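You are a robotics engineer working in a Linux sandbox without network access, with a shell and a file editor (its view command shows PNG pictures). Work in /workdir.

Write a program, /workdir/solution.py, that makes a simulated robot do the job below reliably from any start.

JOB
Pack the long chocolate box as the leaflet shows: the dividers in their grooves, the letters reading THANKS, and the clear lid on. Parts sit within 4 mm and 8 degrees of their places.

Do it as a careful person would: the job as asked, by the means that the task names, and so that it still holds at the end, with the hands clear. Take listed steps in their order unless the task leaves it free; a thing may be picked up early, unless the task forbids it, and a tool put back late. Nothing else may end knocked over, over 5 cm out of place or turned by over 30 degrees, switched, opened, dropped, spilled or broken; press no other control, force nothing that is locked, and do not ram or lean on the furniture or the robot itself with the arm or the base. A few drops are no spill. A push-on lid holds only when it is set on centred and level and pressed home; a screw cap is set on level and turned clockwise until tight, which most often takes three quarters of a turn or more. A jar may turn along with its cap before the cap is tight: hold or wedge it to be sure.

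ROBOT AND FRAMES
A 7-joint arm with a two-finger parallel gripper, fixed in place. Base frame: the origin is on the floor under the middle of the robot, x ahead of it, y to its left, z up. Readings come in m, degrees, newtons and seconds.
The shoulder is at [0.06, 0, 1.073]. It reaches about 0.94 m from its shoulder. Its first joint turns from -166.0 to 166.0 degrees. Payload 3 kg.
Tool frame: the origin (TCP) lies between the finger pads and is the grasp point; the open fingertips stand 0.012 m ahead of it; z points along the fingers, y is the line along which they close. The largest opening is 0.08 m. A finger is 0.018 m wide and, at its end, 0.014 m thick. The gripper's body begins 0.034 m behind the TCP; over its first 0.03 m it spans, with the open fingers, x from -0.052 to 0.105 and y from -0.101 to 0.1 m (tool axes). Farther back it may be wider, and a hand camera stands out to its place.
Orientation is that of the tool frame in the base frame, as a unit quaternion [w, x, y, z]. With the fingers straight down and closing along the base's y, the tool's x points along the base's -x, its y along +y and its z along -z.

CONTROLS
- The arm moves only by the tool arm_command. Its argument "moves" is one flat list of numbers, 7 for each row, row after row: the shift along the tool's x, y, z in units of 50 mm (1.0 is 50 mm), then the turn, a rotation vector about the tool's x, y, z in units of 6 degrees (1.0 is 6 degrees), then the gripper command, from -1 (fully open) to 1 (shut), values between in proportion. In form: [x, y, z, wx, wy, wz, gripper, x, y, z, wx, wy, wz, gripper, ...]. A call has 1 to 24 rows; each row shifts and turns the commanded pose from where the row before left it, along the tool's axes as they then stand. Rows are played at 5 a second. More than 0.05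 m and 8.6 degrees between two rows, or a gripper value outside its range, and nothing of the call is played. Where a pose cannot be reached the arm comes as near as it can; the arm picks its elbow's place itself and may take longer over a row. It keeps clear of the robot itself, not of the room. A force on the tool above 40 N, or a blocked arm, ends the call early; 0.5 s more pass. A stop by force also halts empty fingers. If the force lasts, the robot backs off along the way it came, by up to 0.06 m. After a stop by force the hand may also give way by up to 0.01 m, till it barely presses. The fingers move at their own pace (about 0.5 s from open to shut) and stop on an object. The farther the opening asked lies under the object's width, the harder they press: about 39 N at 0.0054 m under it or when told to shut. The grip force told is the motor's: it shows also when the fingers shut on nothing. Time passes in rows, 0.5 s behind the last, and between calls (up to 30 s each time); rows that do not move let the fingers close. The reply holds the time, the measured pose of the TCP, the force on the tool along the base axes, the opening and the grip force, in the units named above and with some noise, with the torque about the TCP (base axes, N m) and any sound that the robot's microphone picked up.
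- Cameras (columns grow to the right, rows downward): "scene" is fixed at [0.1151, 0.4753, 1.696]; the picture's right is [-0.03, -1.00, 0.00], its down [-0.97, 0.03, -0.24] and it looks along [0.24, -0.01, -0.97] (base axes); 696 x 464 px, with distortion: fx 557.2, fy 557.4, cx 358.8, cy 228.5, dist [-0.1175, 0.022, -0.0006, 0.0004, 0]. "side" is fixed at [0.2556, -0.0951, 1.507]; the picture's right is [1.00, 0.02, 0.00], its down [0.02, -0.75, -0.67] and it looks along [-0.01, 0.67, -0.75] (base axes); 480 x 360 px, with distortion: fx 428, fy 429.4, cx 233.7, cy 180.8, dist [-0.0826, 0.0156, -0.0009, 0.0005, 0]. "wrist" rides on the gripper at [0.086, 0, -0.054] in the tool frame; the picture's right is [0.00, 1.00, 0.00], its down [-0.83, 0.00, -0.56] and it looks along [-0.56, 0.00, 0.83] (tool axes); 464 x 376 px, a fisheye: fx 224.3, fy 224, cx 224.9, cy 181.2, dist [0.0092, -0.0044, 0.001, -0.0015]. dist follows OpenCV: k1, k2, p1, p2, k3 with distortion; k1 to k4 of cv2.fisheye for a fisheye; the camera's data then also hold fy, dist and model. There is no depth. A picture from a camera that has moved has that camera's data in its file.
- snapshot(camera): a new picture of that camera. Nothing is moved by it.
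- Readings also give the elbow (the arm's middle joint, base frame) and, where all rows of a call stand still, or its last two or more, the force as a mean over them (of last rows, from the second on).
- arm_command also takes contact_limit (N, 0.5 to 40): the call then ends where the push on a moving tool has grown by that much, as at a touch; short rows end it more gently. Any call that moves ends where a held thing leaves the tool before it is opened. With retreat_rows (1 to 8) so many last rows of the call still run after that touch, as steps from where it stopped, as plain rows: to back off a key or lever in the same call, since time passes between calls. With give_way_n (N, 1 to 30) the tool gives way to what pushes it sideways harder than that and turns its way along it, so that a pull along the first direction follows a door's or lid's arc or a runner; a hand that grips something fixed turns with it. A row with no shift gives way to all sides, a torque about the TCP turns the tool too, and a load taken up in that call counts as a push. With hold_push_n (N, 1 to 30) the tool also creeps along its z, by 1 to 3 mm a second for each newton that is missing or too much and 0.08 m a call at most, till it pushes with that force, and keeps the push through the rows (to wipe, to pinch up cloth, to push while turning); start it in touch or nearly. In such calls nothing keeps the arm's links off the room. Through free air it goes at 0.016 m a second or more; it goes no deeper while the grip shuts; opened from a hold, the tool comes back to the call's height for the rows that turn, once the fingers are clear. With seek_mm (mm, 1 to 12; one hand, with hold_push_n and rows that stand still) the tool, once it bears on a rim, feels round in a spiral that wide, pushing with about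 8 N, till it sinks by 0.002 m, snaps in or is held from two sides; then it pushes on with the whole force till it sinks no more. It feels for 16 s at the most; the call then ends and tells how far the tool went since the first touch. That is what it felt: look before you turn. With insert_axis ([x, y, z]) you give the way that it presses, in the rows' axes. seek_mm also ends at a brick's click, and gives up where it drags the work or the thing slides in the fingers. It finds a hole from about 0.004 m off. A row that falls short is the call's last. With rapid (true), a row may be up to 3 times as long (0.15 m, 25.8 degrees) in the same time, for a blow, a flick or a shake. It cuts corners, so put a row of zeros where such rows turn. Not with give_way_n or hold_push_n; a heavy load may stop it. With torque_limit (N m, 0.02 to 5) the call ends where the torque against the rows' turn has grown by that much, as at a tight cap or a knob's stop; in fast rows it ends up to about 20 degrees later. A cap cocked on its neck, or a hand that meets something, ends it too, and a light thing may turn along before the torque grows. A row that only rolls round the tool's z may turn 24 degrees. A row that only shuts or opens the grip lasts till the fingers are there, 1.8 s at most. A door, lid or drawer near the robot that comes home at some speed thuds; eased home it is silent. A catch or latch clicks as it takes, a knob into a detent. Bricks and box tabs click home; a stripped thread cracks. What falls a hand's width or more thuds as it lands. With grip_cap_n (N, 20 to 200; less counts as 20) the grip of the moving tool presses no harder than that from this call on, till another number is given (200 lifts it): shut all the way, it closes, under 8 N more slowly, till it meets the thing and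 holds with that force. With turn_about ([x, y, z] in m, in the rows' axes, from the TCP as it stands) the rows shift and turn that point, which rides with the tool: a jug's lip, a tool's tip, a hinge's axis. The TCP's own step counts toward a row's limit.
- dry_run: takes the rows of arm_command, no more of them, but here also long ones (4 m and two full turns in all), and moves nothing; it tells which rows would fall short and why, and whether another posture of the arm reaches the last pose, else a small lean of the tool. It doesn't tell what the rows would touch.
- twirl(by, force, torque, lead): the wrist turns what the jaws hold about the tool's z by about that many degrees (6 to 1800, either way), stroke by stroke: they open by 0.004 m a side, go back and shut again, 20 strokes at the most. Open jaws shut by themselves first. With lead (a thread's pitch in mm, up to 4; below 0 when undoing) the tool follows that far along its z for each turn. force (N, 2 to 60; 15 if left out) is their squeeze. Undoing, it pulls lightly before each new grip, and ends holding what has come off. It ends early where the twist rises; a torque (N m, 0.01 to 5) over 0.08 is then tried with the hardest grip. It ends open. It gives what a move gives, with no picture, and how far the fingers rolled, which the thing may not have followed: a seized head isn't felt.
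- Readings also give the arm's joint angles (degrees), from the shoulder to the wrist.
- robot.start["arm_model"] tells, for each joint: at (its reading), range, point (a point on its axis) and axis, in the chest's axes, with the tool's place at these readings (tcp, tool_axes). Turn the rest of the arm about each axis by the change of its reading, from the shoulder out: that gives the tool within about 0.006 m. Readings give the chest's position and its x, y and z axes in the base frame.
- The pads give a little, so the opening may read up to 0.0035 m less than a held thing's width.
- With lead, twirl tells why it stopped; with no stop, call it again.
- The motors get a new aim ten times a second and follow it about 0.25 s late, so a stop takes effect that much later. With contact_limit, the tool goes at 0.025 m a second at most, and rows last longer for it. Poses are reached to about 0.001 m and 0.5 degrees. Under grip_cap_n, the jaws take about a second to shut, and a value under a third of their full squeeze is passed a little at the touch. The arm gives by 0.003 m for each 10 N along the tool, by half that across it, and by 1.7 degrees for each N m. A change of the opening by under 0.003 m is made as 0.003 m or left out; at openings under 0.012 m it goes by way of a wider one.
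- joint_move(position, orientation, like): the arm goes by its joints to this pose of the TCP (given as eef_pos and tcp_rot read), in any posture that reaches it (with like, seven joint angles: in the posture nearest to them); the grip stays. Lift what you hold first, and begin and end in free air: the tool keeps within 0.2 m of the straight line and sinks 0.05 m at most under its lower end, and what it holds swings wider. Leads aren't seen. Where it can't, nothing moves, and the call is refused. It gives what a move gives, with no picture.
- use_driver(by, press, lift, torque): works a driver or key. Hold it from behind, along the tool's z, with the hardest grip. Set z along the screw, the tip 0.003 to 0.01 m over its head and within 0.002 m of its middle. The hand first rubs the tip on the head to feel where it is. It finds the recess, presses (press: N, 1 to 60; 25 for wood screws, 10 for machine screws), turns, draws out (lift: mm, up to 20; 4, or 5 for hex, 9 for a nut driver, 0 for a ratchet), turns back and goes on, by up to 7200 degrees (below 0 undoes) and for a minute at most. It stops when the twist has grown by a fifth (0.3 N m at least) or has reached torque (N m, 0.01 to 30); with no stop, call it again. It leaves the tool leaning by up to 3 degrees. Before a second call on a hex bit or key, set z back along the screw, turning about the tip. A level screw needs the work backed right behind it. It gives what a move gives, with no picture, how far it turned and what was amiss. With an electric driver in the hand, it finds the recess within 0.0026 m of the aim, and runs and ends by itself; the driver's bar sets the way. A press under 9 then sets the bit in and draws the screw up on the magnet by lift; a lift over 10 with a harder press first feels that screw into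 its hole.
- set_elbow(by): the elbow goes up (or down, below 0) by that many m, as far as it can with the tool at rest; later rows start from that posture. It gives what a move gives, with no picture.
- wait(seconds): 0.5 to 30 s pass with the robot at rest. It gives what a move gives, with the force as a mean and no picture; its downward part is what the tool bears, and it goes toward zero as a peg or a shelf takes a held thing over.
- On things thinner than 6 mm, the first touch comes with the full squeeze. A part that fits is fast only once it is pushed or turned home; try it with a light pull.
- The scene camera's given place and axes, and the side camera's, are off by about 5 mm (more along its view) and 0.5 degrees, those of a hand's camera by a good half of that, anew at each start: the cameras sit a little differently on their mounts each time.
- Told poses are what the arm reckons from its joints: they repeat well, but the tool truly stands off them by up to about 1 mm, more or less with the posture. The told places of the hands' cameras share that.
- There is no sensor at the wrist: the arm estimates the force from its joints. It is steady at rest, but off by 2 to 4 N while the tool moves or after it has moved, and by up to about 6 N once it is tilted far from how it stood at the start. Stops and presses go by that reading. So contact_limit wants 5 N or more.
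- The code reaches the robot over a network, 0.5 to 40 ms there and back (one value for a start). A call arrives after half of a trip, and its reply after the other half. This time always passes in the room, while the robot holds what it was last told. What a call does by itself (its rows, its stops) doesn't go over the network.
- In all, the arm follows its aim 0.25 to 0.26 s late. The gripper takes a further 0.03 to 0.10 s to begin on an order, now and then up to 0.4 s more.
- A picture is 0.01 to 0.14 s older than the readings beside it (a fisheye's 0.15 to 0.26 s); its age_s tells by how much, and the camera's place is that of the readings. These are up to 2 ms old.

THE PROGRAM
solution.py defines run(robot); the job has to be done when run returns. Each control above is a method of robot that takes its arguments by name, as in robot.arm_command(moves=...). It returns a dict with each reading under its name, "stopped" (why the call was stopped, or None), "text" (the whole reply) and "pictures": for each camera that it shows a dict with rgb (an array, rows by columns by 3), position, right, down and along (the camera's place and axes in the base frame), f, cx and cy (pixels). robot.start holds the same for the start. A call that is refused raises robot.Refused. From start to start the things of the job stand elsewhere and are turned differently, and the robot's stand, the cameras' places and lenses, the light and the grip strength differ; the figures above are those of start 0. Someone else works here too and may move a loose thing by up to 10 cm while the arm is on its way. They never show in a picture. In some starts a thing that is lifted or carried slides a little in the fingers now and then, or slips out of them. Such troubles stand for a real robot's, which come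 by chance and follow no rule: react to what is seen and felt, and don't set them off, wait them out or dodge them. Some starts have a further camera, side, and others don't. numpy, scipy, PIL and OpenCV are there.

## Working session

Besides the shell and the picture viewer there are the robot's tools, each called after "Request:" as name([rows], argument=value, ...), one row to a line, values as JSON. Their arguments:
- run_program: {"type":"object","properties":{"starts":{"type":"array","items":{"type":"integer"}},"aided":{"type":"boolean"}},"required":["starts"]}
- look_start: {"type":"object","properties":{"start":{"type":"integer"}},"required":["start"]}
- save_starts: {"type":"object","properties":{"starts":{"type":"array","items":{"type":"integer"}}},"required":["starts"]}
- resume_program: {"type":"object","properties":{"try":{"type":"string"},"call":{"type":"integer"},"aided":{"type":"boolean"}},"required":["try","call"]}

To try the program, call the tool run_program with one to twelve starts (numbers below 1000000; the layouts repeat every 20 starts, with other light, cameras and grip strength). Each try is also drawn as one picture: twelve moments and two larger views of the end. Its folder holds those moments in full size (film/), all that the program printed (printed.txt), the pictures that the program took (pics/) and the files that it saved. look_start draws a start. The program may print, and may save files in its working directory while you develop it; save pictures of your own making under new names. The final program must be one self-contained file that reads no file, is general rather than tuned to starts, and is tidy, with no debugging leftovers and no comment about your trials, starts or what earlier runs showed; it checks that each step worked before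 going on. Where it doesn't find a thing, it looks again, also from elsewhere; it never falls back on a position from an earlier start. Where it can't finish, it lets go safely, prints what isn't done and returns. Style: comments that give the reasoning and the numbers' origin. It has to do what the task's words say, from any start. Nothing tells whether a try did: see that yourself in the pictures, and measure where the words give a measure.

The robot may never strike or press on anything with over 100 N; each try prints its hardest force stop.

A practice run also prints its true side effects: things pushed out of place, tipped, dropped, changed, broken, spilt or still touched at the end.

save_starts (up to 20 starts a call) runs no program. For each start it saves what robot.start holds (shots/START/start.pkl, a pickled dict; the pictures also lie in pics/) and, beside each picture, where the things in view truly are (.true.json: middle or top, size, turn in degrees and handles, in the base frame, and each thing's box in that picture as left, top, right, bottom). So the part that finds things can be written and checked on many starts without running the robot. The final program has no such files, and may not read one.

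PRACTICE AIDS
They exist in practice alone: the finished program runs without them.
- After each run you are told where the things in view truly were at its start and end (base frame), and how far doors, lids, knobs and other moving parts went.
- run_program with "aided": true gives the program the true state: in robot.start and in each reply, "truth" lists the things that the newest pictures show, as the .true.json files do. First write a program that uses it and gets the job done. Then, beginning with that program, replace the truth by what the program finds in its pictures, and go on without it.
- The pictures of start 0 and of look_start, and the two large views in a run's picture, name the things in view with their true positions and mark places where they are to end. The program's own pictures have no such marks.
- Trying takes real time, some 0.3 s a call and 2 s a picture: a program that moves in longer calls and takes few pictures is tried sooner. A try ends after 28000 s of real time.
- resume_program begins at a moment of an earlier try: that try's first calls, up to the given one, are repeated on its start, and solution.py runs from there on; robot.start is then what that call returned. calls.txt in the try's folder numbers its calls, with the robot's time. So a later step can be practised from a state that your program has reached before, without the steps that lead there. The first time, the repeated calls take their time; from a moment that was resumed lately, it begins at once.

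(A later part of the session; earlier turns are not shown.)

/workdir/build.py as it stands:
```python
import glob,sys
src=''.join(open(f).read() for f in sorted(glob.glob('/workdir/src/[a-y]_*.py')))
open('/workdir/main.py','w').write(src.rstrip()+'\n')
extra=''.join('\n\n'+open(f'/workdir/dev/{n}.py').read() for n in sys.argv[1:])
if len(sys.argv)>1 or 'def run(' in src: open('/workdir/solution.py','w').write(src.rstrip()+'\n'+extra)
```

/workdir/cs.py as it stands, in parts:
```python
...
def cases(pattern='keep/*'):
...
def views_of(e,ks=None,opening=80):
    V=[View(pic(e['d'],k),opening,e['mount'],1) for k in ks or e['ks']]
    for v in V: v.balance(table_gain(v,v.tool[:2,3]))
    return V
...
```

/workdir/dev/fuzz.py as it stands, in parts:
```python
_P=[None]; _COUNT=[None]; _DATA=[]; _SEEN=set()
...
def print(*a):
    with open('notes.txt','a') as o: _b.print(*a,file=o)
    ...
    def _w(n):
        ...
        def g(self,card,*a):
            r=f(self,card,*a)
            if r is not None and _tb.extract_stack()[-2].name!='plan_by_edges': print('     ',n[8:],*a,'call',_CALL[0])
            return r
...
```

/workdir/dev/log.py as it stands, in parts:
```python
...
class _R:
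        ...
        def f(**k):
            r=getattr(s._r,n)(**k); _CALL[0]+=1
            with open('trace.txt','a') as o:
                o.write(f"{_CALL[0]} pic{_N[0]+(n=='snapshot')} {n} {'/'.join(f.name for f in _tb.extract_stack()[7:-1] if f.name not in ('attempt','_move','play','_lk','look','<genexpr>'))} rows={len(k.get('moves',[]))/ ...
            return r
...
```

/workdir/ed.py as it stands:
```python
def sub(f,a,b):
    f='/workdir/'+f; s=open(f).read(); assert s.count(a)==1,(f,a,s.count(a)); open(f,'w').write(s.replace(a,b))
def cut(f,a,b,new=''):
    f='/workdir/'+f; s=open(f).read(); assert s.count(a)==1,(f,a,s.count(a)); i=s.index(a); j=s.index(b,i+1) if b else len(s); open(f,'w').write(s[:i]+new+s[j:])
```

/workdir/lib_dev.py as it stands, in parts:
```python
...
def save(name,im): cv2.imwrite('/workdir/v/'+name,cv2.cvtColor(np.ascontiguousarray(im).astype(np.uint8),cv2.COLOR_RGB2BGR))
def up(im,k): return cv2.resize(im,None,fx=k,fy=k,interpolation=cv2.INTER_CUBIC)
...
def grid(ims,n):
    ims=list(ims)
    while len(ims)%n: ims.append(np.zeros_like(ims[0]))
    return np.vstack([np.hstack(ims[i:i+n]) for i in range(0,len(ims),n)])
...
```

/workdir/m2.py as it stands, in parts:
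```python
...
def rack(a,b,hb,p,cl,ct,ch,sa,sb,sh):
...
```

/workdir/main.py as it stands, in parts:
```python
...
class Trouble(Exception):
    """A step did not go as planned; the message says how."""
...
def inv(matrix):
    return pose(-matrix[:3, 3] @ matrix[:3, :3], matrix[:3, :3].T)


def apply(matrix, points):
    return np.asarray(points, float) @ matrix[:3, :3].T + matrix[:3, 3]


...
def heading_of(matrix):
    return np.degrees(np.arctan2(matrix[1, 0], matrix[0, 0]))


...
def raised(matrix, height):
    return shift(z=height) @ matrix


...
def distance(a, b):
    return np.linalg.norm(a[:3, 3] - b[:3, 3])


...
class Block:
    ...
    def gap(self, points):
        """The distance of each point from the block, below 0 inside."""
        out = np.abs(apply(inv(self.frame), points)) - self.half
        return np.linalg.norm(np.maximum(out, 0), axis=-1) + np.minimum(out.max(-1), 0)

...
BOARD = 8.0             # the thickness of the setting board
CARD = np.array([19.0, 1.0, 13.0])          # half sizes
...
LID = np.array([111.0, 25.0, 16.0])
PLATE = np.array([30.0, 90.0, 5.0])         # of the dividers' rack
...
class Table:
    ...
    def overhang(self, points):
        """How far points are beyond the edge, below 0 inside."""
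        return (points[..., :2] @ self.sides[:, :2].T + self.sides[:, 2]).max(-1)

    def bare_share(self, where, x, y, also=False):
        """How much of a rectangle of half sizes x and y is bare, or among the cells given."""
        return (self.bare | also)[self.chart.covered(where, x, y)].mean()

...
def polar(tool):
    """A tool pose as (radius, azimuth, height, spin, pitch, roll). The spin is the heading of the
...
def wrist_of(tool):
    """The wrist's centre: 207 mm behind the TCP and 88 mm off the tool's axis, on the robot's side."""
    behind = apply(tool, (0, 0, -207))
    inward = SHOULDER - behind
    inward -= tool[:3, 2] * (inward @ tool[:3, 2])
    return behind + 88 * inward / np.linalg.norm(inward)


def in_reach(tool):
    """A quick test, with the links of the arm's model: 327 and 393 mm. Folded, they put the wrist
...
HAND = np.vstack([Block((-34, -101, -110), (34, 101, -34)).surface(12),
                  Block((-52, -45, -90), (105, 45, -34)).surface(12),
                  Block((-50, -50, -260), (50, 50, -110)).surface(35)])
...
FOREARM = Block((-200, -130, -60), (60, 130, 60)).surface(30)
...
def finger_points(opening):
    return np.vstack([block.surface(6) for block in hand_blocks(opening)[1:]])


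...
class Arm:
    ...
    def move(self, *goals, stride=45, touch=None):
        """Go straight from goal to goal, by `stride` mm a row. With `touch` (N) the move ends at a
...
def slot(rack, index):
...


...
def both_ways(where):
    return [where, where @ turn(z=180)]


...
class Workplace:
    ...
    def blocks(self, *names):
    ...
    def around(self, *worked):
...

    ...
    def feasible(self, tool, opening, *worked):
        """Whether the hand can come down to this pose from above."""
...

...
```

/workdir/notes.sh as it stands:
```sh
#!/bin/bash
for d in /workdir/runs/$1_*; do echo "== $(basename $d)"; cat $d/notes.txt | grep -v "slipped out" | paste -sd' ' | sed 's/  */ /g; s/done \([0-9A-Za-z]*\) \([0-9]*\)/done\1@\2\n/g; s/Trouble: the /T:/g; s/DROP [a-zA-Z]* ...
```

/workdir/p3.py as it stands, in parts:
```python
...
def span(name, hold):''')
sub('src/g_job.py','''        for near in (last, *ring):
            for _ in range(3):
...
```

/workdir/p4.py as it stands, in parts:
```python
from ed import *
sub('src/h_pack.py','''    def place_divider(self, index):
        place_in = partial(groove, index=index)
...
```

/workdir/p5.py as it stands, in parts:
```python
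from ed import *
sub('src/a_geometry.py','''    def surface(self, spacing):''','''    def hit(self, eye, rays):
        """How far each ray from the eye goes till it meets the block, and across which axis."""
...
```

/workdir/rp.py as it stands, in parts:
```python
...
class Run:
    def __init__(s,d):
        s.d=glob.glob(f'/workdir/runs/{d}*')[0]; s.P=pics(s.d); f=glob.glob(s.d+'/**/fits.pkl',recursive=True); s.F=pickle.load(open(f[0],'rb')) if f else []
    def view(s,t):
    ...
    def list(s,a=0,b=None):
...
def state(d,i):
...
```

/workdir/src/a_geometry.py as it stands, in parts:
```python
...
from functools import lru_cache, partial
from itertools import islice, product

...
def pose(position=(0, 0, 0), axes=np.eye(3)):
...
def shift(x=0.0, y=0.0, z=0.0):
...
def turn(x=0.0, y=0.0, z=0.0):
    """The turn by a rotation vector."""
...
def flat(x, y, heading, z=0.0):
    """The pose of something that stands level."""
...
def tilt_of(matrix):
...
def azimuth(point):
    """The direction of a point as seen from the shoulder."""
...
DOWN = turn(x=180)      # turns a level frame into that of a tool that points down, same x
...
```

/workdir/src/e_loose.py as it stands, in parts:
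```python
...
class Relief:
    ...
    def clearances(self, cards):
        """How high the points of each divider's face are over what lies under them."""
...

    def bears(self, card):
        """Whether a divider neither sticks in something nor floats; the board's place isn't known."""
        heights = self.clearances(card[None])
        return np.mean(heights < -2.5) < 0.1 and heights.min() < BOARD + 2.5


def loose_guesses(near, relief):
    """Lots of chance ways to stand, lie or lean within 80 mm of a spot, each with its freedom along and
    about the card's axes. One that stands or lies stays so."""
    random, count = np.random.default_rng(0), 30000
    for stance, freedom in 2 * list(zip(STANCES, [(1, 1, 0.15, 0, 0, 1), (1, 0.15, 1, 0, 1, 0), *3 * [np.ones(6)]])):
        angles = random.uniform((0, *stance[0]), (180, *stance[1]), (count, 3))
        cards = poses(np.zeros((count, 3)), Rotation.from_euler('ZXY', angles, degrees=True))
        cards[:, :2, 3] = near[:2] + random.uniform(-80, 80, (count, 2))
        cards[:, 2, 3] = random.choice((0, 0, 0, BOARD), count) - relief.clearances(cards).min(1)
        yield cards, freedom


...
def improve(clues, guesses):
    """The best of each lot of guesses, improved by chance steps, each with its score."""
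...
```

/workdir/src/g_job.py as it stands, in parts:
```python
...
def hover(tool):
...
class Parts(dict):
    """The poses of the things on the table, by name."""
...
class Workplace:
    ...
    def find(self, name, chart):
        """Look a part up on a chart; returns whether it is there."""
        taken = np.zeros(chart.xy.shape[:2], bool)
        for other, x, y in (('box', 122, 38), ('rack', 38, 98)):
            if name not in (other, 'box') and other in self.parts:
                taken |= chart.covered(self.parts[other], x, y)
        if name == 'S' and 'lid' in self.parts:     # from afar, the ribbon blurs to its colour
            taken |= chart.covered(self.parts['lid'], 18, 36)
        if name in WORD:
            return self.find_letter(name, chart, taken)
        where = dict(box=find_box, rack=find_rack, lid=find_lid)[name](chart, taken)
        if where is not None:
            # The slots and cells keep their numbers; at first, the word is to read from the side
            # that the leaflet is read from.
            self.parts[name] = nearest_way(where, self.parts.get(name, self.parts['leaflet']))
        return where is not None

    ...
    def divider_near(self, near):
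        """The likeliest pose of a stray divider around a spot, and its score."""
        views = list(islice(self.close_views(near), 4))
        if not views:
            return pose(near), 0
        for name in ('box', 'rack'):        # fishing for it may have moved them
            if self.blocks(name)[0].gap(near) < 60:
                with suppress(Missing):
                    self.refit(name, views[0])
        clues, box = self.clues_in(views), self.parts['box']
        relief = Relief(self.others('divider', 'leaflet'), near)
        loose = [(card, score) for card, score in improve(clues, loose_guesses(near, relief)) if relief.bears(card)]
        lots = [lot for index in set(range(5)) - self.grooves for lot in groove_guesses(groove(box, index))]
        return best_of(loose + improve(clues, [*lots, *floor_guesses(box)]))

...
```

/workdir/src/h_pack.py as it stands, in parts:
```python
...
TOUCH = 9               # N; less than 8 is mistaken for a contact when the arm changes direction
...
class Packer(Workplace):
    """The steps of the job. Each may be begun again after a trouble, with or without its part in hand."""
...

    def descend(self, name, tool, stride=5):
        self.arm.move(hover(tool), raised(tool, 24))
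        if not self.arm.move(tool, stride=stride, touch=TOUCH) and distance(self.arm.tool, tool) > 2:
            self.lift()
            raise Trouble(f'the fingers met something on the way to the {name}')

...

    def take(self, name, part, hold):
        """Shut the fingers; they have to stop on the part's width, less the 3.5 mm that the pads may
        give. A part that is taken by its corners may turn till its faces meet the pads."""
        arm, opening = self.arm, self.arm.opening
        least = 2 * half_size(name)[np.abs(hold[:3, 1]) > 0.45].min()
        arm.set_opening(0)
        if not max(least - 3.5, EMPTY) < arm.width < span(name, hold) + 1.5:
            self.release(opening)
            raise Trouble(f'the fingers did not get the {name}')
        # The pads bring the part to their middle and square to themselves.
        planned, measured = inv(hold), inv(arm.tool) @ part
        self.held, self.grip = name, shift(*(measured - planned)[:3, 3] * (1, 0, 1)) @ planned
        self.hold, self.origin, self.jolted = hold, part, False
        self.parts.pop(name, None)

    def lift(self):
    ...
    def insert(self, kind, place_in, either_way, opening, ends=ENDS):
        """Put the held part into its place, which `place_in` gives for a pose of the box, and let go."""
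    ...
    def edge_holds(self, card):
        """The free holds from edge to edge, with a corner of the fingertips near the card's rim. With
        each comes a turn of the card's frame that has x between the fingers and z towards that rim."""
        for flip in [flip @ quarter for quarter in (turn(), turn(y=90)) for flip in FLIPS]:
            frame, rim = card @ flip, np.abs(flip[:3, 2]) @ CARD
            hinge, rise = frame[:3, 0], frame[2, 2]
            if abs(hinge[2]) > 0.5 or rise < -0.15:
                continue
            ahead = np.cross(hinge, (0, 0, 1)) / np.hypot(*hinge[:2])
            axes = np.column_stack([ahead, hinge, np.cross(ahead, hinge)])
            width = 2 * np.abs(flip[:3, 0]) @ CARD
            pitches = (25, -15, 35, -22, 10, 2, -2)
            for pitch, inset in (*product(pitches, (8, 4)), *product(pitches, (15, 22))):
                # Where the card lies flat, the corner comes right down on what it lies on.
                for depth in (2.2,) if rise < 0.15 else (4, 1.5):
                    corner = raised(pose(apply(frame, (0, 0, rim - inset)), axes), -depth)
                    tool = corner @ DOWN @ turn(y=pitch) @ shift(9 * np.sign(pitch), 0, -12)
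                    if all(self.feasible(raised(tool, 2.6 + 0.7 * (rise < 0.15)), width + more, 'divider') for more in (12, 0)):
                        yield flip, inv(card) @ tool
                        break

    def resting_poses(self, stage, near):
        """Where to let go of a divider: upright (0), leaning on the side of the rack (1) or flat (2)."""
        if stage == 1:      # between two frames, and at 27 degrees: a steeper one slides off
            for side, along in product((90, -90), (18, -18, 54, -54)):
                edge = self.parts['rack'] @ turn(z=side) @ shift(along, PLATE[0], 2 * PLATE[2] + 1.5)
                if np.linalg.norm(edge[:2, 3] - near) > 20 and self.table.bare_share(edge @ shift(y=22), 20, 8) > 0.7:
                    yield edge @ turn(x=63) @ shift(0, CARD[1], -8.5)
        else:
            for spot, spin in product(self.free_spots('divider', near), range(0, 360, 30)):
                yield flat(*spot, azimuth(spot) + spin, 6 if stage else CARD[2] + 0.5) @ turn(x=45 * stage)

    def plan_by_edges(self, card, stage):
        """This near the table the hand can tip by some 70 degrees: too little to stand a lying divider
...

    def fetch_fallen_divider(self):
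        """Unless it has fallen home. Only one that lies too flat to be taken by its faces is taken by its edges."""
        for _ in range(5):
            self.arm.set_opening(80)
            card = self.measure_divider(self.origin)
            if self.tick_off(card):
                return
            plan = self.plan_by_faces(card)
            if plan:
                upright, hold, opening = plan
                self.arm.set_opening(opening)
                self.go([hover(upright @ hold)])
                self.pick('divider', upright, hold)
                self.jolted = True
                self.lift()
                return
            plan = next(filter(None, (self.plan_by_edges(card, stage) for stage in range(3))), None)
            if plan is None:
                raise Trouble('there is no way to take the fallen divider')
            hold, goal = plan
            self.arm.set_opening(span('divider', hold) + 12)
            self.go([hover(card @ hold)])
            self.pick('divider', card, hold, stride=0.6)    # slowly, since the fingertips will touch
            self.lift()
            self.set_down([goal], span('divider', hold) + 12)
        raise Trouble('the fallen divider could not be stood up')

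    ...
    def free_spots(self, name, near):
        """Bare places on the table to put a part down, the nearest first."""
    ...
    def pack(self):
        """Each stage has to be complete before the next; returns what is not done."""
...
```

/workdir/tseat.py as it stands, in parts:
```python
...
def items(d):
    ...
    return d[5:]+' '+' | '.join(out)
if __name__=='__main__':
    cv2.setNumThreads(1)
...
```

```bash
cd /workdir && cat > /tmp/e.py <<'EOF'
import sys; sys.path.insert(0,'/workdir')
from ed import *
sub('src/g_job.py','''        where = dict(box=find_box, rack=find_rack, lid=find_lid)[name](chart, taken)
        if where is not None:
''','''        where = dict(box=find_box, rack=find_rack, lid=find_lid)[name](chart, taken | (self.table.overhang(chart.xy) > 60))
        if where is not None:
            where[2, 3] = LID[2] * (name == 'lid')      # from afar, heights are off by some mm
''')
cut('src/e_loose.py','    def bears(self, card):','def loose_guesses','''    def settle(self, finds):
        """Leave out the dividers that stick in something or float higher than the board, whose place
        isn't known. One that is about on what lies under it is put right on it."""
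        for card, score in finds:
            heights = self.clearances(card[None])
            if np.mean(heights < -2.5) < 0.1 and heights.min() < BOARD + 2.5:
                miss = min(heights.min(), heights.min() - BOARD, key=abs)
                yield raised(card, -miss * (abs(miss) < 2.5)), score


''')
sub('src/g_job.py','''        loose = [(card, score) for card, score in improve(clues, loose_guesses(near, relief)) if relief.bears(card)]
''','''        loose = list(relief.settle(improve(clues, loose_guesses(near, relief))))
''')
cut('src/h_pack.py','    def descend(self, name, tool, stride=5):','    def take(self','''    def descend(self, name, tool, grazing=False):
        """With `grazing`, the fingertips are meant to touch what the part lies on, so they go slowly."""
        stride, short = (0.6, 3.2) if grazing else (5, 2)
        self.arm.move(hover(tool), raised(tool, 24))
        if not self.arm.move(tool, stride=stride, touch=TOUCH) and distance(self.arm.tool, tool) > short:
            self.lift()
            raise Trouble(f'the fingers met something on the way to the {name}')

    def pick(self, name, part, hold, grazing=False):
        self.descend(name, part @ hold, grazing)
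        self.take(name, part, hold)

''')
sub('src/h_pack.py',"self.pick('divider', card, hold, stride=0.6)    # slowly, since the fingertips will touch","self.pick('divider', card, hold, grazing=True)")
sub('src/h_pack.py',"for depth in (2.2,) if rise < 0.15 else (4, 1.5):","for depth in (1.8,) if rise < 0.15 else (4, 1.8):")
sub('src/h_pack.py',"raised(tool, 2.6 + 0.7 * (rise < 0.15))","raised(tool, 3)")
EOF
python /tmp/e.py && python build.py && cat > t8.py <<'EOF'
from cs import *
for pat,si in (('036_start8',5),('036_start6',3)):
  for e in cases('keep/'+pat)[-3:]:
    p=state(pat,si); p.parts=Parts(e['parts']); p.slots=e['slots']; V=views_of(e); p.close_views=lambda near:iter(V)
    card,s=p.divider_near(p.parts['divider'][:3,3]); p.parts['divider']=card
    print(e['tag'],apply(inv(p.parts['box']),card[:3,3]).round(1),round(s,2),len(list(p.edge_holds(card))),[p.plan_by_edges(card,k) is not None for k in range(3)])
EOF
python t8.py
```

```text
Still running in the background as job /tmp/bash_jobs.1000/f81276d93780 (pid 3610).
```

```bash
cat /tmp/bash_jobs.1000/f81276d93780/stdout /tmp/bash_jobs.1000/f81276d93780/stderr; top -bn1 | head -12; which py-spy
```

```text
top - 22:13:18 up  1:10,  0 users,  load average: 1.06, 1.02, 1.23
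Tasks: 83 total, 2 running, 81 sleep, 0 d-sleep, 0 stopped, 0 zombie
%Cpu(s): 53.7 us,  2.4 sy,  0.0 ni, 43.9 id,  0.0 wa,  0.0 hi,  0.0 si,  0.0 st 
MiB Mem :   3984.7 total,   3306.1 free,    489.2 used,    420.9 buff/cache     
MiB Swap:      0.0 total,      0.0 free,      0.0 used.   3495.6 avail Mem 

  PID USER      PR  NI    VIRT    RES    SHR S  %CPU  %MEM     TIME+ COMMAND
 3616 agent     20   0  675932 210480  58172 R  99.3   5.2  10:00.41 python3.13
 1608 root      20   0   20888  14604   5568 S   9.9   0.4   1:08.64 python3.13
    1 root      10 -10   65772  13620   9992 S   0.0   0.3   0:18.16 process_a+
    2 root      20   0       0      0      0 S   0.0   0.0   0:00.00 kthreadd
    3 root      20   0       0      0      0 S   0.0   0.0   0:00.00 pool_work+which: no py-spy in (/usr/local/sbin:/usr/local/bin:/usr/sbin:/usr/bin:/sbin:/bin)
```

```bash
kill -- -$(cat /tmp/bash_jobs.1000/f81276d93780/pid); cd /workdir && cat > /tmp/e.py <<'EOF'
import sys; sys.path.insert(0,'/workdir')
from ed import *
cut('src/h_pack.py','    def resting_poses(self, stage, near):','    def fetch_fallen_divider','''    def edge_moves(self, card, rests, by_sides=False):
        """The holds by its ends, or also by its long sides, that bring a divider to one of these
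        resting poses; each with that pose."""
        holds = [(flip, hold) for flip, hold in self.edge_holds(card) if by_sides or abs(flip[0, 0]) > 0.5]
        for rest in rests:
            moves = ((hold, way @ inv(flip)) for way in both_ways(rest) for flip, hold in holds)
            yield from islice(((hold, goal) for hold, goal in moves
                               if tilt_of(goal @ hold @ DOWN) < 55 and self.feasible(goal @ hold, 50, 'divider')), 1)

    def leaning_rests(self, card):
        """Against the rack's side, between two frames and at 27 degrees: a steeper divider slides off."""
        for side, along in product((90, -90), (18, -18, 54, -54)):
            edge = self.parts['rack'] @ turn(z=side) @ shift(along, PLATE[0], 2 * PLATE[2] + 1.5)
            if distance(edge, card) > 20 and self.table.bare_share(edge @ shift(y=22), 20, 8) > 0.7:
                yield edge @ turn(x=63) @ shift(0, CARD[1], -8.5)

    def plan_by_edges(self, card):
        """This near the table the hand can tip by some 70 degrees: too little to stand a lying divider
        up at once. So it is first leaned on the rack, and before that, if need be, laid elsewhere.
        Returns the next hold and the pose to let go in, or None."""
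        spots = [flat(*spot, azimuth(spot) + spin) for spot in self.free_spots('divider', card[:2, 3])
                 for spin in range(0, 360, 30)]
        upright, lying = [raised(spot, CARD[2] + 0.5) for spot in spots], [raised(spot, 6) @ turn(x=90) for spot in spots]
        leaning = [rest for rest in self.leaning_rests(card) if any(self.edge_moves(rest, upright))]
        detours = ((hold, goal) for hold, goal in islice(self.edge_moves(card, lying, by_sides=True), 30)
                   if any(self.edge_moves(raised(goal, -5), leaning)))
        return next(chain(self.edge_moves(card, upright), self.edge_moves(card, leaning), detours), None)

''')
sub('src/h_pack.py',"plan = next(filter(None, (self.plan_by_edges(card, stage) for stage in range(3))), None)","plan = self.plan_by_edges(card)")
sub('src/a_geometry.py',"import islice, product","import chain, islice, product")
sub('dev/fuzz.py',"print('     ',n[8:],*a,'call',_CALL[0])","print('     ',n[8:],round(tilt_of(r[1])) if len(r)==2 else '','@%d'%_CALL[0])")
EOF
python /tmp/e.py && python build.py && cat > t8.py <<'EOF'
from cs import *
import time
for pat,si in (('036_start8',5),('036_start6',3)):
  for e in cases('keep/'+pat)[-3:-1]:
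    p=state(pat,si); p.parts=Parts(e['parts']); p.slots=e['slots']; V=views_of(e); p.close_views=lambda near:iter(V)
    card,s=p.divider_near(p.parts['divider'][:3,3]); p.parts['divider']=card; t=time.time()
    up_=[flat(*s,azimuth(s)+a,13.5) for s in p.free_spots('divider',card[:2,3]) for a in range(0,360,30)]
    pl=p.plan_by_edges(card)
    print(e['tag'],apply(inv(p.parts['box']),card[:3,3]).round(1),round(s,2),len(list(p.edge_holds(card))),pl and tilt_of(pl[1]),round(time.time()-t,1),[any(p.edge_moves(r,up_)) for r in p.leaning_rests(card)],flush=True)
EOF
timeout 300 python t8.py
```

```text
36_8:87 [62.1 -4.9 19. ] 0.39 28 None 26.2 [True, True, False, False, False]
36_8:91 [62.7 -5.2 19. ] 0.39 29 None 25.5 [True, True, False, False, False]
36_6:60 [-168.8  -35.4    1.5] 1.16 134 63.0 8.5 [True, True, True, True, False, False, False, False]
36_6:64 [-167.1  -35.7    1.6] 1.25 135 63.0 8.5 [True, True, True, True, False, False, False, False]
```

```bash
cd /workdir && cat >> rp.py <<'EOF'
def why(p,tool,opening,*w):
    a=p.around(*w); out=set()
    for t in (tool,hover(tool)):
        body=apply(t,HAND); f=apply(t,finger_points(opening)); pts=np.vstack([body,f])
        wr=wrist_of(t); fa=apply(flat(*wr[:2],azimuth(wr),wr[2]),FOREARM)
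        if not in_reach(t): out.add('reach')
        if a.table and a.table.overhang(pts[pts[:,2]<160]).max(initial=0)>115: out.add('edge')
        if min(b.gap(np.vstack([pts,fa])).min() for b in a.tall)<=7: out.add('leaflet')
        if f[:,2].min()<=1: out.add('tips')
        if body[:,2].min()<=6: out.add('body')
        for n in p.parts:
            if n!='leaflet' and min(b.gap(body if n in w else pts).min() for b in p.blocks(n))<=2: out.add(n)
    return '+'.join(sorted(out))
EOF
cat > t8.py <<'EOF'
from cs import *
from collections import Counter
e=cases('keep/036_start8')[-2]; p=state('036_start8',5); p.parts=Parts(e['parts']); p.slots=e['slots']
card=e['card'].copy(); card[2,3]=19; p.parts['divider']=card
S=p.free_spots('divider',card[:2,3]); print(np.round(S).tolist())
ly=[flat(*s,azimuth(s)+a,6)@turn(x=90) for s in S for a in range(0,360,30)]
D=list(islice(p.edge_moves(card,ly,True),30)); print(len(D),p.parts['rack'][:3,3],heading_of(p.parts['rack']))
for h,g in D[::8]:
    H=[(f,h) for f,h in p.edge_holds(raised(g,-5)) if abs(f[0,0])>.5]; print(g[:2,3],len(H))
    for r in list(p.leaning_rests(card))[:2]:
        print('  ',r[:2,3].round(),Counter(why(p,w@inv(f)@h,50,'divider') for w in both_ways(r) for f,h in H if tilt_of(w@inv(f)@h@DOWN)<55).most_common(8))
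EOF
timeout 300 python t8.py
```

```text
[[576.0, 52.0], [576.0, 292.0], [636.0, 292.0], [576.0, 352.0], [576.0, 412.0], [636.0, 432.0], [576.0, 472.0], [636.0, 492.0], [916.0, -88.0], [576.0, 532.0], [916.0, -148.0], [696.0, 492.0], [756.0, 452.0], [636.0, 552.0]]
0 [758.0251623  349.49673938  -0.24644132] -123.67090761916593
```

```bash
cd /workdir && cat >> t8.py <<'EOF'
H=list(p.edge_holds(card)); print(len(H),card.round(2),p.parts['box'][2,3])
print([(polar(card@h)[2:5].round().tolist()) for f,h in H][:10])
print(Counter(why(p,w@inv(f)@h,50,'divider') for r in ly[:12] for w in both_ways(r) for f,h in H if tilt_of(w@inv(f)@h@DOWN)<55).most_common(8))
V=views_of(e); p.close_views=lambda near:iter(V)
card,s=p.divider_near(p.parts['divider'][:3,3]); p.parts['divider']=card
H=list(p.edge_holds(card)); print(len(H),card.round(2),p.parts['box'][2,3])
D=list(islice(p.edge_moves(card,ly,True),30)); print(len(D))
for h,g in D[::8]:
    H=[(f,h) for f,h in p.edge_holds(raised(g,-5)) if abs(f[0,0])>.5]; print(g[:2,3],len(H))
    for r in list(p.leaning_rests(card))[:2]:
        print('  ',r[:2,3].round(),Counter(why(p,w@inv(f)@h,50,'divider') for w in both_ways(r) for f,h in H if tilt_of(w@inv(f)@h@DOWN)<55).most_common(8))
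EOF
timeout 300 python t8.py | tail -n +3
```

```text
0 [[ -0.95  -0.     0.3  719.74]
 [  0.3   -0.     0.95  58.3 ]
 [ -0.     1.     0.    19.  ]
 [  0.     0.     0.     1.  ]] 0.66923575179724
[]
[]
29 [[ -0.95  -0.     0.3  719.77]
 [  0.3   -0.     0.95  58.29]
 [ -0.     1.     0.    19.03]
 [  0.     0.     0.     1.  ]] 0.02664696582245368
30
[575.51362535  51.54083569] 48
   [764. 391.] [('rack+reach', 16), ('body+rack+reach', 10), ('reach', 8), ('reach+tips', 8), ('body+reach+tips', 4), ('body+reach', 2)]
   [734. 411.] [('rack+reach', 16), ('body+rack+reach', 10), ('reach', 8), ('reach+tips', 8), ('body+reach+tips', 4), ('body+reach', 2)]
[575.51362535  51.54083569] 22
   [764. 391.] [('rack+reach', 6), ('reach', 5), ('body+rack+reach', 5), ('body+reach', 3), ('reach+tips', 3)]
   [734. 411.] [('rack+reach', 6), ('reach', 5), ('body+rack+reach', 5), ('body+reach', 3), ('reach+tips', 3)]
[575.51362535 291.54083569] 48
   [764. 391.] [('reach', 12), ('rack+reach', 11), ('body+reach', 7), ('body+rack+reach', 7), ('reach+tips', 5), ('body+reach+tips', 2)]
   [734. 411.] [('reach', 12), ('rack+reach', 11), ('body+reach', 7), ('body+rack+reach', 7), ('reach+tips', 5), ('body+reach+tips', 2)]
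[635.51362535 291.54083569] 80
   [764. 391.] [('rack+reach', 20), ('reach', 18), ('body+rack+reach', 13), ('body+reach', 11), ('reach+tips', 10), ('body+reach+tips', 4)]
   [734. 411.] [('rack+reach', 20), ('reach', 18), ('body+rack+reach', 13), ('body+reach', 11), ('reach+tips', 10), ('body+reach+tips', 4)]
```

```bash
cd /workdir && python - <<'EOF'
from ed import *
cut('src/h_pack.py','    def leaning_rests(self, card):','    def plan_by_edges','''    def leaning_rests(self, card):
        """Against the rack's plate, clear of its frames and at 27 degrees: a steeper divider slides off."""
        sides = [turn(z=side) @ shift(along, PLATE[0]) for side in (90, -90) for along in (18, -18, 54, -54)]
        for spot in sides + [turn(z=end) @ shift(0, PLATE[1]) for end in (0, 180)]:
            edge = raised(self.parts['rack'] @ spot, 2 * PLATE[2] + 1.5)
            if distance(edge, card) > 20 and self.table.bare_share(edge @ shift(y=22), 20, 8) > 0.7:
                yield edge @ turn(x=63) @ shift(0, CARD[1], -8.5)

''')
EOF
python build.py; cat >> rp.py <<'EOF'
def layouts():
    L={}
    for f in sorted(glob.glob('/workdir/runs/0[3-9]*/state.pkl')):
        d=f.split('/')[-2]
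        try:
            if len(state(d,None))>1: state(d,1); L[int(d.split('start')[1])%20]=d
        except Exception: pass
    return dict(sorted(L.items()))
EOF
sed -i "s#glob.glob(f'/workdir/runs/{d}\*')\[0\]#sorted(glob.glob(f'/workdir/runs/{d}*'))[0]#" rp.py
cat > tlean.py <<'EOF'
from rp import *
from multiprocessing import Pool
def one(a):
    n,d=a; p=state(d,1); rack=p.parts['rack']
    order=sorted(range(5),key=lambda i:polar(slot(rack,i))[0]); p.slots=set(order[1:])
    S=p.free_spots('divider',(rack[:2,3]+p.parts['box'][:2,3])/2)
    up_=[flat(*s,azimuth(s)+a,13.5) for s in S for a in range(0,360,30)]
    cards=[flat(*s,azimuth(s)+a,1)@turn(x=90) for s in S[:2] for a in (0,90)]
    R=list(p.leaning_rests(cards[0])); ok=[r for r in R if any(p.edge_moves(r,up_))]
    got={tuple(apply(inv(rack),g[:3,3]).round()[:2].tolist()) for c in cards for h,g in p.edge_moves(c,ok)}
    return f'{n} r={polar(rack)[0]:.0f} {len(R)} {len(ok)} {len(got)} {sorted(got) if len(got)<3 else ""}'
if __name__=='__main__':
    with Pool(2) as P: print('\n'.join(P.map(one,layouts().items())))
EOF
timeout 550 python tlean.py
```

```text
0 r=733 9 4 4 
1 r=681 9 5 5 
2 r=612 10 3 3 
3 r=444 8 6 6 
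4 r=514 10 6 6 
5 r=511 10 6 6 
6 r=588 10 6 6 
7 r=743 9 4 3 
8 r=780 9 4 2 [(-38.0, -54.0), (0.0, -98.0)]
9 r=658 10 6 6 
10 r=696 9 5 4 
11 r=676 10 6 6 
12 r=629 10 4 4 
13 r=658 9 9 9 
14 r=773 10 5 2 [(-38.0, -54.0), (0.0, -98.0)]
15 r=715 9 5 5 
16 r=441 10 6 6 
17 r=655 10 6 6 
18 r=696 9 5 5 
19 r=631 10 6 6 
```

```bash
cd /workdir && cat > dev/fcar.py <<'EOF'
_tk=Packer.take
def _ftk(self,name,*a):
    _tk(self,name,*a)
    key=(name,len(self.grooves) if name=='divider' else 0)
    if key not in _SEEN and name!='rack':
        _SEEN.add(key)
        if name=='lid' or _RNG[0].random()<0.45: _COUNT[0]=int(_RNG[0].integers(2,17))
Packer.take=_ftk
_rl=Packer.release
def _frl(self,o): _COUNT[0]=None; _rl(self,o)
Packer.release=_frl
_RNG=[None]
_at2=Packer.attempt
def _fat(self,action,*a):
    r=_at2(self,action,*a)
    if _RNG[0] is None and r: _RNG[0]=np.random.default_rng(int(abs(self.parts['box'][0,3])*100))
    if r: print('done',a[0] if len(a)==1 else 'x',_CALL[0])
    return r
Packer.attempt=_fat
def _main(robot):
    p=_P[0]=Packer(robot); _b.print('UNDONE',p.pack())
EOF
python build.py log fuzz fcar; rm -rf src_v9; cp -r src src_v9
```

```text
(no output)
```

Request:
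run_program(starts=[1,2,5,7,8,14], aided=true)

```text
start 1: the program ran to its end; ended at 2101 s after 2071 calls; force stops 0; side effects: none; picture: runs/037_start1/film.png
truly, at the start (base frame, m): long chocolate box middle [0.374, 0.546, 0.729], turned -46.0 degrees; card divider middle [0.146, 0.606, 0.743], turned -25.0 degrees; card divider middle [0.161, 0.639, 0.743], turned -25.0 degrees; card divider middle [0.177, 0.671, 0.743], turned -25.0 degrees; card divider middle [0.192, 0.704, 0.743], turned -25.0 degrees; card divider middle [0.207, 0.736, 0.743], turned -25.0 degrees; pink letter chocolate middle [0.549, 0.302, 0.737], turned 141.0 degrees; yellow letter chocolate middle [0.44, 0.615, 0.732], turned -50.0 degrees; green letter chocolate middle [0.331, 0.331, 0.732], turned -80.0 degrees; blue letter chocolate middle [0.26, 0.374, 0.732], turned 18.0 degrees; orange letter chocolate middle [0.482, 0.429, 0.74], turned 62.0 degrees; purple letter chocolate middle [0.531, 0.534, 0.732], turned -119.0 degrees; clear chocolate box lid middle [0.272, 0.478, 0.736], turned 134.0 degrees; divider rack middle [0.177, 0.671, 0.729], turned -25.0 degrees; setting board middle [0.501, 0.367, 0.724], turned -48.0 degrees
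truly, at the end (base frame, m): long chocolate box middle [0.382, 0.554, 0.729], turned -46.0 degrees; card divider middle [0.332, 0.605, 0.737], turned -136.0 degrees; card divider middle [0.357, 0.579, 0.737], turned -136.0 degrees; card divider middle [0.382, 0.554, 0.737], turned -136.0 degrees; card divider middle [0.406, 0.528, 0.737], turned -136.0 degrees; card divider middle [0.432, 0.503, 0.737], turned -136.0 degrees; pink letter chocolate middle [0.32, 0.618, 0.736], turned -46.0 degrees; yellow letter chocolate middle [0.345, 0.592, 0.736], turned -46.0 degrees; green letter chocolate middle [0.37, 0.566, 0.736], turned -45.0 degrees; blue letter chocolate middle [0.395, 0.541, 0.736], turned -45.0 degrees; orange letter chocolate middle [0.419, 0.516, 0.736], turned -46.0 degrees; purple letter chocolate middle [0.445, 0.49, 0.736], turned -44.0 degrees; clear chocolate box lid middle [0.373, 0.564, 0.752], turned 134.0 degrees; divider rack middle [0.175, 0.669, 0.729], turned -24.0 degrees; chocolate leaflet middle [0.541, 0.719, 0.853], turned -46.0 degrees; setting board middle [0.501, 0.367, 0.724], turned -48.0 degrees
truly, parts that move: top small-parts cabinet drawer slides from 0 (shut) to 315 (open) mm: 0 at the start, 0 to 0 on the way, 0 at the end
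UNDONE ['the lid']

start 2: the program ran to its end; ended at 734 s after 617 calls; force stops 0; side effects: none; picture: runs/037_start2/film.png
truly, at the start (base frame, m): long chocolate box middle [0.061, 0.703, 0.729], turned 57.0 degrees; card divider middle [0.105, 0.545, 0.743], turned -32.0 degrees; card divider middle [0.124, 0.576, 0.743], turned -32.0 degrees; card divider middle [0.144, 0.606, 0.743], turned -32.0 degrees; card divider middle [0.163, 0.637, 0.743], turned -32.0 degrees; card divider middle [0.182, 0.667, 0.743], turned -32.0 degrees; pink letter chocolate middle [0.232, 0.572, 0.732], turned 83.0 degrees; yellow letter chocolate middle [0.45, 0.281, 0.738], turned 99.0 degrees; green letter chocolate middle [0.312, 0.5, 0.732], turned 11.0 degrees; blue letter chocolate middle [0.268, 0.378, 0.732], turned -72.0 degrees; orange letter chocolate middle [0.231, 0.429, 0.732], turned 36.0 degrees; purple letter chocolate middle [0.547, 0.508, 0.732], turned -171.0 degrees; clear chocolate box lid middle [0.363, 0.622, 0.736], turned -42.0 degrees; setting board middle [0.431, 0.368, 0.724], turned -45.0 degrees; sealed wafer carton middle [0.754, 0.165, 0.791], turned -60.0 degrees
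truly, at the end (base frame, m): long chocolate box middle [0.057, 0.706, 0.729], turned 57.0 degrees; card divider middle [0.096, 0.766, 0.737], turned -33.0 degrees; card divider middle [0.077, 0.736, 0.737], turned -33.0 degrees; card divider middle [0.057, 0.707, 0.737], turned -32.0 degrees; card divider middle [0.038, 0.677, 0.737], turned -33.0 degrees; card divider middle [0.019, 0.646, 0.737], turned -32.0 degrees; pink letter chocolate middle [0.106, 0.78, 0.736], turned -123.0 degrees; yellow letter chocolate middle [0.088, 0.752, 0.736], turned -123.0 degrees; green letter chocolate middle [0.068, 0.721, 0.736], turned -123.0 degrees; blue letter chocolate middle [0.047, 0.691, 0.736], turned 57.0 degrees; orange letter chocolate middle [0.029, 0.662, 0.736], turned -122.0 degrees; purple letter chocolate middle [0.01, 0.632, 0.736], turned -123.0 degrees; clear chocolate box lid middle [0.227, 0.617, 0.747], turned 8.0 degrees; divider rack middle [0.144, 0.607, 0.729], turned -32.0 degrees; chocolate leaflet middle [0.434, 0.758, 0.853], turned -46.0 degrees; setting board middle [0.431, 0.368, 0.724], turned -45.0 degrees
truly, parts that move: top small-parts cabinet drawer slides from 0 (shut) to 315 (open) mm: 0 at the start, 0 to 0 on the way, 0 at the end
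UNDONE ['the lid']

start 5: the program ran to its end; ended at 752 s after 675 calls; force stops 1, the hardest at 40 N; side effects: none; picture: runs/037_start5/film.png
truly, at the start (base frame, m): long chocolate box middle [0.394, -0.182, 0.729], turned -65.0 degrees; card divider middle [0.523, -0.041, 0.743], turned -149.0 degrees; card divider middle [0.541, -0.072, 0.743], turned -149.0 degrees; card divider middle [0.56, -0.102, 0.743], turned -149.0 degrees; card divider middle [0.579, -0.133, 0.743], turned -149.0 degrees; card divider middle [0.598, -0.164, 0.743], turned -149.0 degrees; pink letter chocolate middle [0.151, -0.29, 0.732], turned -153.0 degrees; yellow letter chocolate middle [0.177, -0.229, 0.732], turned -4.0 degrees; green letter chocolate middle [0.271, -0.244, 0.732], turned 60.0 degrees; blue letter chocolate middle [0.381, -0.494, 0.732], turned -7.0 degrees; orange letter chocolate middle [0.217, -0.464, 0.736], turned -140.0 degrees; purple letter chocolate middle [0.395, -0.327, 0.732], turned 138.0 degrees; clear chocolate box lid middle [0.505, -0.32, 0.736], turned -131.0 degrees; setting board middle [0.257, -0.391, 0.724], turned -134.0 degrees; sealed wafer carton middle [0.059, -0.719, 0.791], turned -149.0 degrees; chocolate leaflet middle [0.618, -0.443, 0.853], turned -135.0 degrees
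truly, at the end (base frame, m): long chocolate box middle [0.398, -0.18, 0.729], turned -66.0 degrees; card divider middle [0.369, -0.115, 0.737], turned -156.0 degrees; card divider middle [0.383, -0.147, 0.737], turned -156.0 degrees; card divider middle [0.398, -0.18, 0.737], turned -156.0 degrees; card divider middle [0.413, -0.212, 0.737], turned -156.0 degrees; card divider middle [0.427, -0.245, 0.737], turned -156.0 degrees; pink letter chocolate middle [0.362, -0.099, 0.736], turned -66.0 degrees; yellow letter chocolate middle [0.376, -0.132, 0.736], turned 115.0 degrees; green letter chocolate middle [0.391, -0.164, 0.736], turned -66.0 degrees; blue letter chocolate middle [0.406, -0.197, 0.736], turned -65.0 degrees; orange letter chocolate middle [0.421, -0.228, 0.736], turned -65.0 degrees; purple letter chocolate middle [0.435, -0.26, 0.736], turned 114.0 degrees; clear chocolate box lid middle [0.472, -0.249, 0.748], turned -101.0 degrees; setting board middle [0.257, -0.391, 0.724], turned -134.0 degrees
truly, parts that move: top small-parts cabinet drawer slides from 0 (shut) to 315 (open) mm: 0 at the start, 0 to 0 on the way, 0 at the end
UNDONE ['the lid']

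start 7: the program ran to its end; ended at 859 s after 773 calls; force stops 0; side effects: none; picture: runs/037_start7/film.png
truly, at the start (base frame, m): long chocolate box middle [0.354, 0.545, 0.729], turned -58.0 degrees; card divider middle [0.182, 0.682, 0.743], turned -58.0 degrees; card divider middle [0.213, 0.701, 0.743], turned -58.0 degrees; card divider middle [0.243, 0.72, 0.743], turned -58.0 degrees; card divider middle [0.274, 0.739, 0.743], turned -58.0 degrees; card divider middle [0.304, 0.759, 0.743], turned -58.0 degrees; pink letter chocolate middle [0.225, 0.43, 0.732], turned -144.0 degrees; yellow letter chocolate middle [0.535, 0.49, 0.732], turned 102.0 degrees; green letter chocolate middle [0.338, 0.428, 0.732], turned -175.0 degrees; blue letter chocolate middle [0.528, 0.334, 0.74], turned -166.0 degrees; orange letter chocolate middle [0.219, 0.518, 0.732], turned 149.0 degrees; purple letter chocolate middle [0.301, 0.385, 0.732], turned 110.0 degrees; clear chocolate box lid middle [0.434, 0.622, 0.736], turned -44.0 degrees; setting board middle [0.469, 0.323, 0.724], turned -40.0 degrees; divider rack middle [0.243, 0.72, 0.729], turned -58.0 degrees
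truly, at the end (base frame, m): 
truly, parts that move: top small-parts cabinet drawer slides from 0 (shut) to 315 (open) mm: 0 at the start, 0 to 0 on the way, 0 at the end
UNDONE ['the lid']

start 8: the program ran to its end; ended at 1192 s after 984 calls; force stops 0; side effects: none; picture: runs/037_start8/film.png
truly, at the start (base frame, m): long chocolate box middle [0.735, 0.12, 0.729], turned -90.0 degrees; card divider middle [0.686, 0.36, 0.743], turned -100.0 degrees; card divider middle [0.722, 0.354, 0.743], turned -100.0 degrees; card divider middle [0.757, 0.347, 0.743], turned -100.0 degrees; card divider middle [0.793, 0.341, 0.743], turned -100.0 degrees; card divider middle [0.828, 0.335, 0.743], turned -100.0 degrees; pink letter chocolate middle [0.594, 0.125, 0.732], turned -167.0 degrees; yellow letter chocolate middle [0.658, 0.018, 0.732], turned -141.0 degrees; green letter chocolate middle [0.656, 0.158, 0.732], turned 71.0 degrees; blue letter chocolate middle [0.63, -0.107, 0.736], turned 114.0 degrees; orange letter chocolate middle [0.55, -0.025, 0.732], turned 123.0 degrees; purple letter chocolate middle [0.627, 0.216, 0.732], turned 113.0 degrees; clear chocolate box lid middle [0.812, 0.152, 0.736], turned -88.0 degrees
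truly, at the end (base frame, m): long chocolate box middle [0.738, 0.118, 0.729], turned -88.0 degrees; card divider middle [0.736, 0.189, 0.737], turned -178.0 degrees; card divider middle [0.738, 0.154, 0.737], turned -178.0 degrees; card divider middle [0.739, 0.118, 0.737], turned -178.0 degrees; card divider middle [0.74, 0.083, 0.737], turned -178.0 degrees; card divider middle [0.741, 0.047, 0.737], turned -178.0 degrees; pink letter chocolate middle [0.736, 0.207, 0.736], turned -88.0 degrees; yellow letter chocolate middle [0.738, 0.172, 0.736], turned -88.0 degrees; green letter chocolate middle [0.739, 0.135, 0.736], turned -88.0 degrees; blue letter chocolate middle [0.739, 0.101, 0.736], turned -88.0 degrees; orange letter chocolate middle [0.741, 0.065, 0.736], turned -88.0 degrees; purple letter chocolate middle [0.742, 0.029, 0.736], turned 92.0 degrees; clear chocolate box lid middle [0.739, 0.122, 0.747], turned -88.0 degrees; divider rack middle [0.758, 0.349, 0.729], turned -99.0 degrees; chocolate leaflet middle [0.986, 0.181, 0.853], turned -91.0 degrees; setting board middle [0.749, -0.097, 0.724], turned -87.0 degrees
truly, parts that move: top small-parts cabinet drawer slides from 0 (shut) to 315 (open) mm: 0 at the start, 0 to 0 on the way, 0 at the end
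UNDONE ['the lid']

start 14: the program ran to its end; ended at 754 s after 597 calls; force stops 0; side effects: none; picture: runs/037_start14/film.png
truly, at the start (base frame, m): long chocolate box middle [0.32, 0.639, 0.729], turned 123.0 degrees; card divider middle [0.103, 0.727, 0.743], turned -57.0 degrees; card divider middle [0.133, 0.747, 0.743], turned -57.0 degrees; card divider middle [0.163, 0.767, 0.743], turned -57.0 degrees; card divider middle [0.193, 0.786, 0.743], turned -57.0 degrees; card divider middle [0.223, 0.806, 0.743], turned -57.0 degrees; pink letter chocolate middle [0.611, 0.508, 0.732], turned 105.0 degrees; yellow letter chocolate middle [0.192, 0.58, 0.732], turned 107.0 degrees; green letter chocolate middle [0.39, 0.399, 0.739], turned -14.0 degrees; blue letter chocolate middle [0.25, 0.484, 0.732], turned -56.0 degrees; orange letter chocolate middle [0.304, 0.422, 0.732], turned -168.0 degrees; purple letter chocolate middle [0.475, 0.561, 0.732], turned -2.0 degrees; clear chocolate box lid middle [0.428, 0.698, 0.736], turned -46.0 degrees; divider rack middle [0.163, 0.767, 0.729], turned -57.0 degrees
truly, at the end (base frame, m): long chocolate box middle [0.337, 0.644, 0.729], turned 124.0 degrees; card divider middle [0.298, 0.703, 0.737], turned -146.0 degrees; card divider middle [0.318, 0.674, 0.737], turned 33.0 degrees; card divider middle [0.358, 0.614, 0.737], turned -147.0 degrees; card divider middle [0.377, 0.584, 0.737], turned -147.0 degrees; pink letter chocolate middle [0.288, 0.717, 0.736], turned -56.0 degrees; yellow letter chocolate middle [0.308, 0.687, 0.736], turned 124.0 degrees; green letter chocolate middle [0.327, 0.658, 0.736], turned -56.0 degrees; blue letter chocolate middle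 [0.347, 0.628, 0.736], turned -56.0 degrees; orange letter chocolate middle [0.366, 0.6, 0.736], turned -56.0 degrees; purple letter chocolate middle [0.386, 0.57, 0.736], turned -57.0 degrees; clear chocolate box lid middle [0.337, 0.644, 0.74], turned -56.0 degrees; divider rack middle [0.162, 0.768, 0.729], turned -58.0 degrees; chocolate leaflet middle [0.51, 0.82, 0.853], turned -44.0 degrees; setting board middle [0.502, 0.439, 0.724], turned -45.0 degrees
truly, parts that move: top small-parts cabinet drawer slides from 0 (shut) to 315 (open) mm: 0 at the start, 0 to 0 on the way, 0 at the end
UNDONE []
```

```bash
cd /workdir && cp -r runs/037_* keep/ && ./notes.sh 037 | sed 's/pics [0-9]* [0-9]* miss ([^)]*)//g; s/seat [0-9.]* ([^)]*)//g' | awk '{print substr($0,1,520)}' | paste -sd' ' | sed 's/==/\n==/g'; python - <<'EOF'
from lib_dev import *
ims=[]
for n in (1,2,5,7,8):
    f=sorted(glob.glob(f'runs/037_start{n}/film/*'))
    im=cv2.imread(f'runs/037_start{n}/film.png')[400:600,930:1240,::-1]; ims.append(up(im,1.3))
print(f[-4:]); save('a.png',grid(ims,3))
EOF
```

```text
== 037_start1 donex@23   done0@48  DROP 58 card [-214 -73 10] lean 90 xup 0  [0.71] edges 63 @73 card [-191 -151 8] lean 63 xup 0  [1.08] edges 0 @100 card [-275 -193 14] lean 0 xup 0  [0.54] faces @128  done1@161   done2@189   done3@214   done4@239  doneT@269  DROP 286 T:H could not be turned up T:H could not be turned up T:H could not be turned up T:H could not be turned up T:H could not be turned up T:H could not be turned up T:H could not be turned up T:H could not be turned up T:H could not be turned up DROP 1632 doneA@1669  DROP 1686 doneN@1774  DROP 1791 doneK@1851  DROP 1868 doneS@1905  doneH@1964  DROP 1977 T:lid is not to be seen T:lid is not to be seen T:lid is not to be seen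 T:lid is not to be seen T:lid is not to be seen T:lid is not to be seen T:lid is not to be seen T:lid is not to be seen T:lid is not to be seen. 
== 037_start14 donex@23   done0@48  DROP 58 card [-37 47 4] lean -83 xup -6  [0.91] edges 90 @73 card [ -79 -194 1] lean 90 xup -0  [1.25] edges 117 @101 card [ -78 -192 1] lean 90 xup -0  [1.21] edges 63 @124 card [-194 -165 7] lean 63 xup 0  [0.91] edges 0 @152 card [ -80 -193 13] lean 0 xup 0 pics 30 33 miss None [0.66] faces @179  done1@212   done2@237   done3@262   done4@308  donex@319  doneT@371  doneH@400  doneA@429  doneN@458  doneK@487  doneS@516  DROP 548 T:lid is not to be seen T:lid is not to be seen donex@597  
== 037_start2 donex@23   done0@48   done1@73  card [26 69 13] lean 0 xup 0  [0.63, 0.63] faces @110  done2@143   done3@168   done4@193  DROP 210 doneT@247  doneH@276  doneA@305  doneN@413  doneK@444  doneS@494  DROP 523 T:lid is not to be seen T:lid is not to be seen T:lid is not to be seen T:lid is not to be seen T:lid is not to be seen T:lid is not to be seen T:lid is not to be seen T:lid is not to be seen T:lid is not to be seen. 
== 037_start5 donex@23   done0@48   done1@73  DROP 83 card [ -4 185 31] lean 0 xup 0  [0.31] faces @98 T:arm stopped: stopped in row 5: the force on the tool passed its limit at 40 N (the readings are from after the stop); the commanded pose is now the measured one  done2@135   done3@160  DROP 170 card [ 64 193 29] lean 0 xup 0  [0.32] faces @185  done4@218  doneT@247  T:arm stopped: stopped in row 8: the arm was blocked (arm near the robot's body); the commanded pose is now the measured one DROP 267 doneH@325  DROP 342 doneA@379  doneN@412  DROP 429 doneK@518  doneS@547  DROP 575 Trouble: there is no room to slide the lid Trouble: there is no room to slide the lid Trouble: there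 is no room to slide the lid Trouble: there is no room to slide the lid Trouble: there is no room to slide the lid Trouble: there is no room to slide the lid Trouble: there is no room to slide the lid Trouble: there is no room to slide the lid Trouble: there is no room to slide the lid. 
== 037_start7 donex@23   done0@48  DROP 58 card [-204 -42 30] lean 0 xup 0  [0.66] faces @73  done1@106   done2@131   done3@156   done4@202  donex@213  doneT@243  DROP 260 doneH@318  doneA@347  DROP 367 doneN@456  DROP 474 doneK@511  DROP 526 doneS@563  DROP 591 T:lid is not to be seen T:lid is not to be seen T:lid is not to be seen T:lid is not to be seen T:lid is not to be seen T:lid is not to be seen T:lid is not to be seen T:lid is not to be seen T:lid is not to be seen. 
== 037_start8 donex@23   done0@51  DROP 59 card [-233 -19 21] lean -6 xup -2  [0.2, 0.05, 0.24, 0.44] faces @110 T:divider did not go in  done1@161   done2@186  card [-219 64 30] lean 0 xup 0  [0.17, 0.07, 0.25, 0.2] faces @245  done3@278  DROP 307 card [-187 78 30] lean 0 xup 0  [0.14, 0.04, 0.07, 0.01, 0.18, 0.23] faces @383 T:divider did not go in  done4@434  donex@445  DROP 463 doneT@500  doneH@529  DROP 546 doneA@628  DROP 645 doneN@736  DROP 753 doneK@845  doneS@874  DROP 890 T:lid is not to be seen T:lid is not to be seen T:lid is not to be seen T:lid is not to be seen T:lid is not to be seen T:lid is not to be seen T:lid is not to be seen T:lid is not to be seen T:lid is not to be seen.
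['runs/037_start8/film/08_750s.png', 'runs/037_start8/film/09_877s.png', 'runs/037_start8/film/10_1030s.png', 'runs/037_start8/film/11_1192s.png']
```

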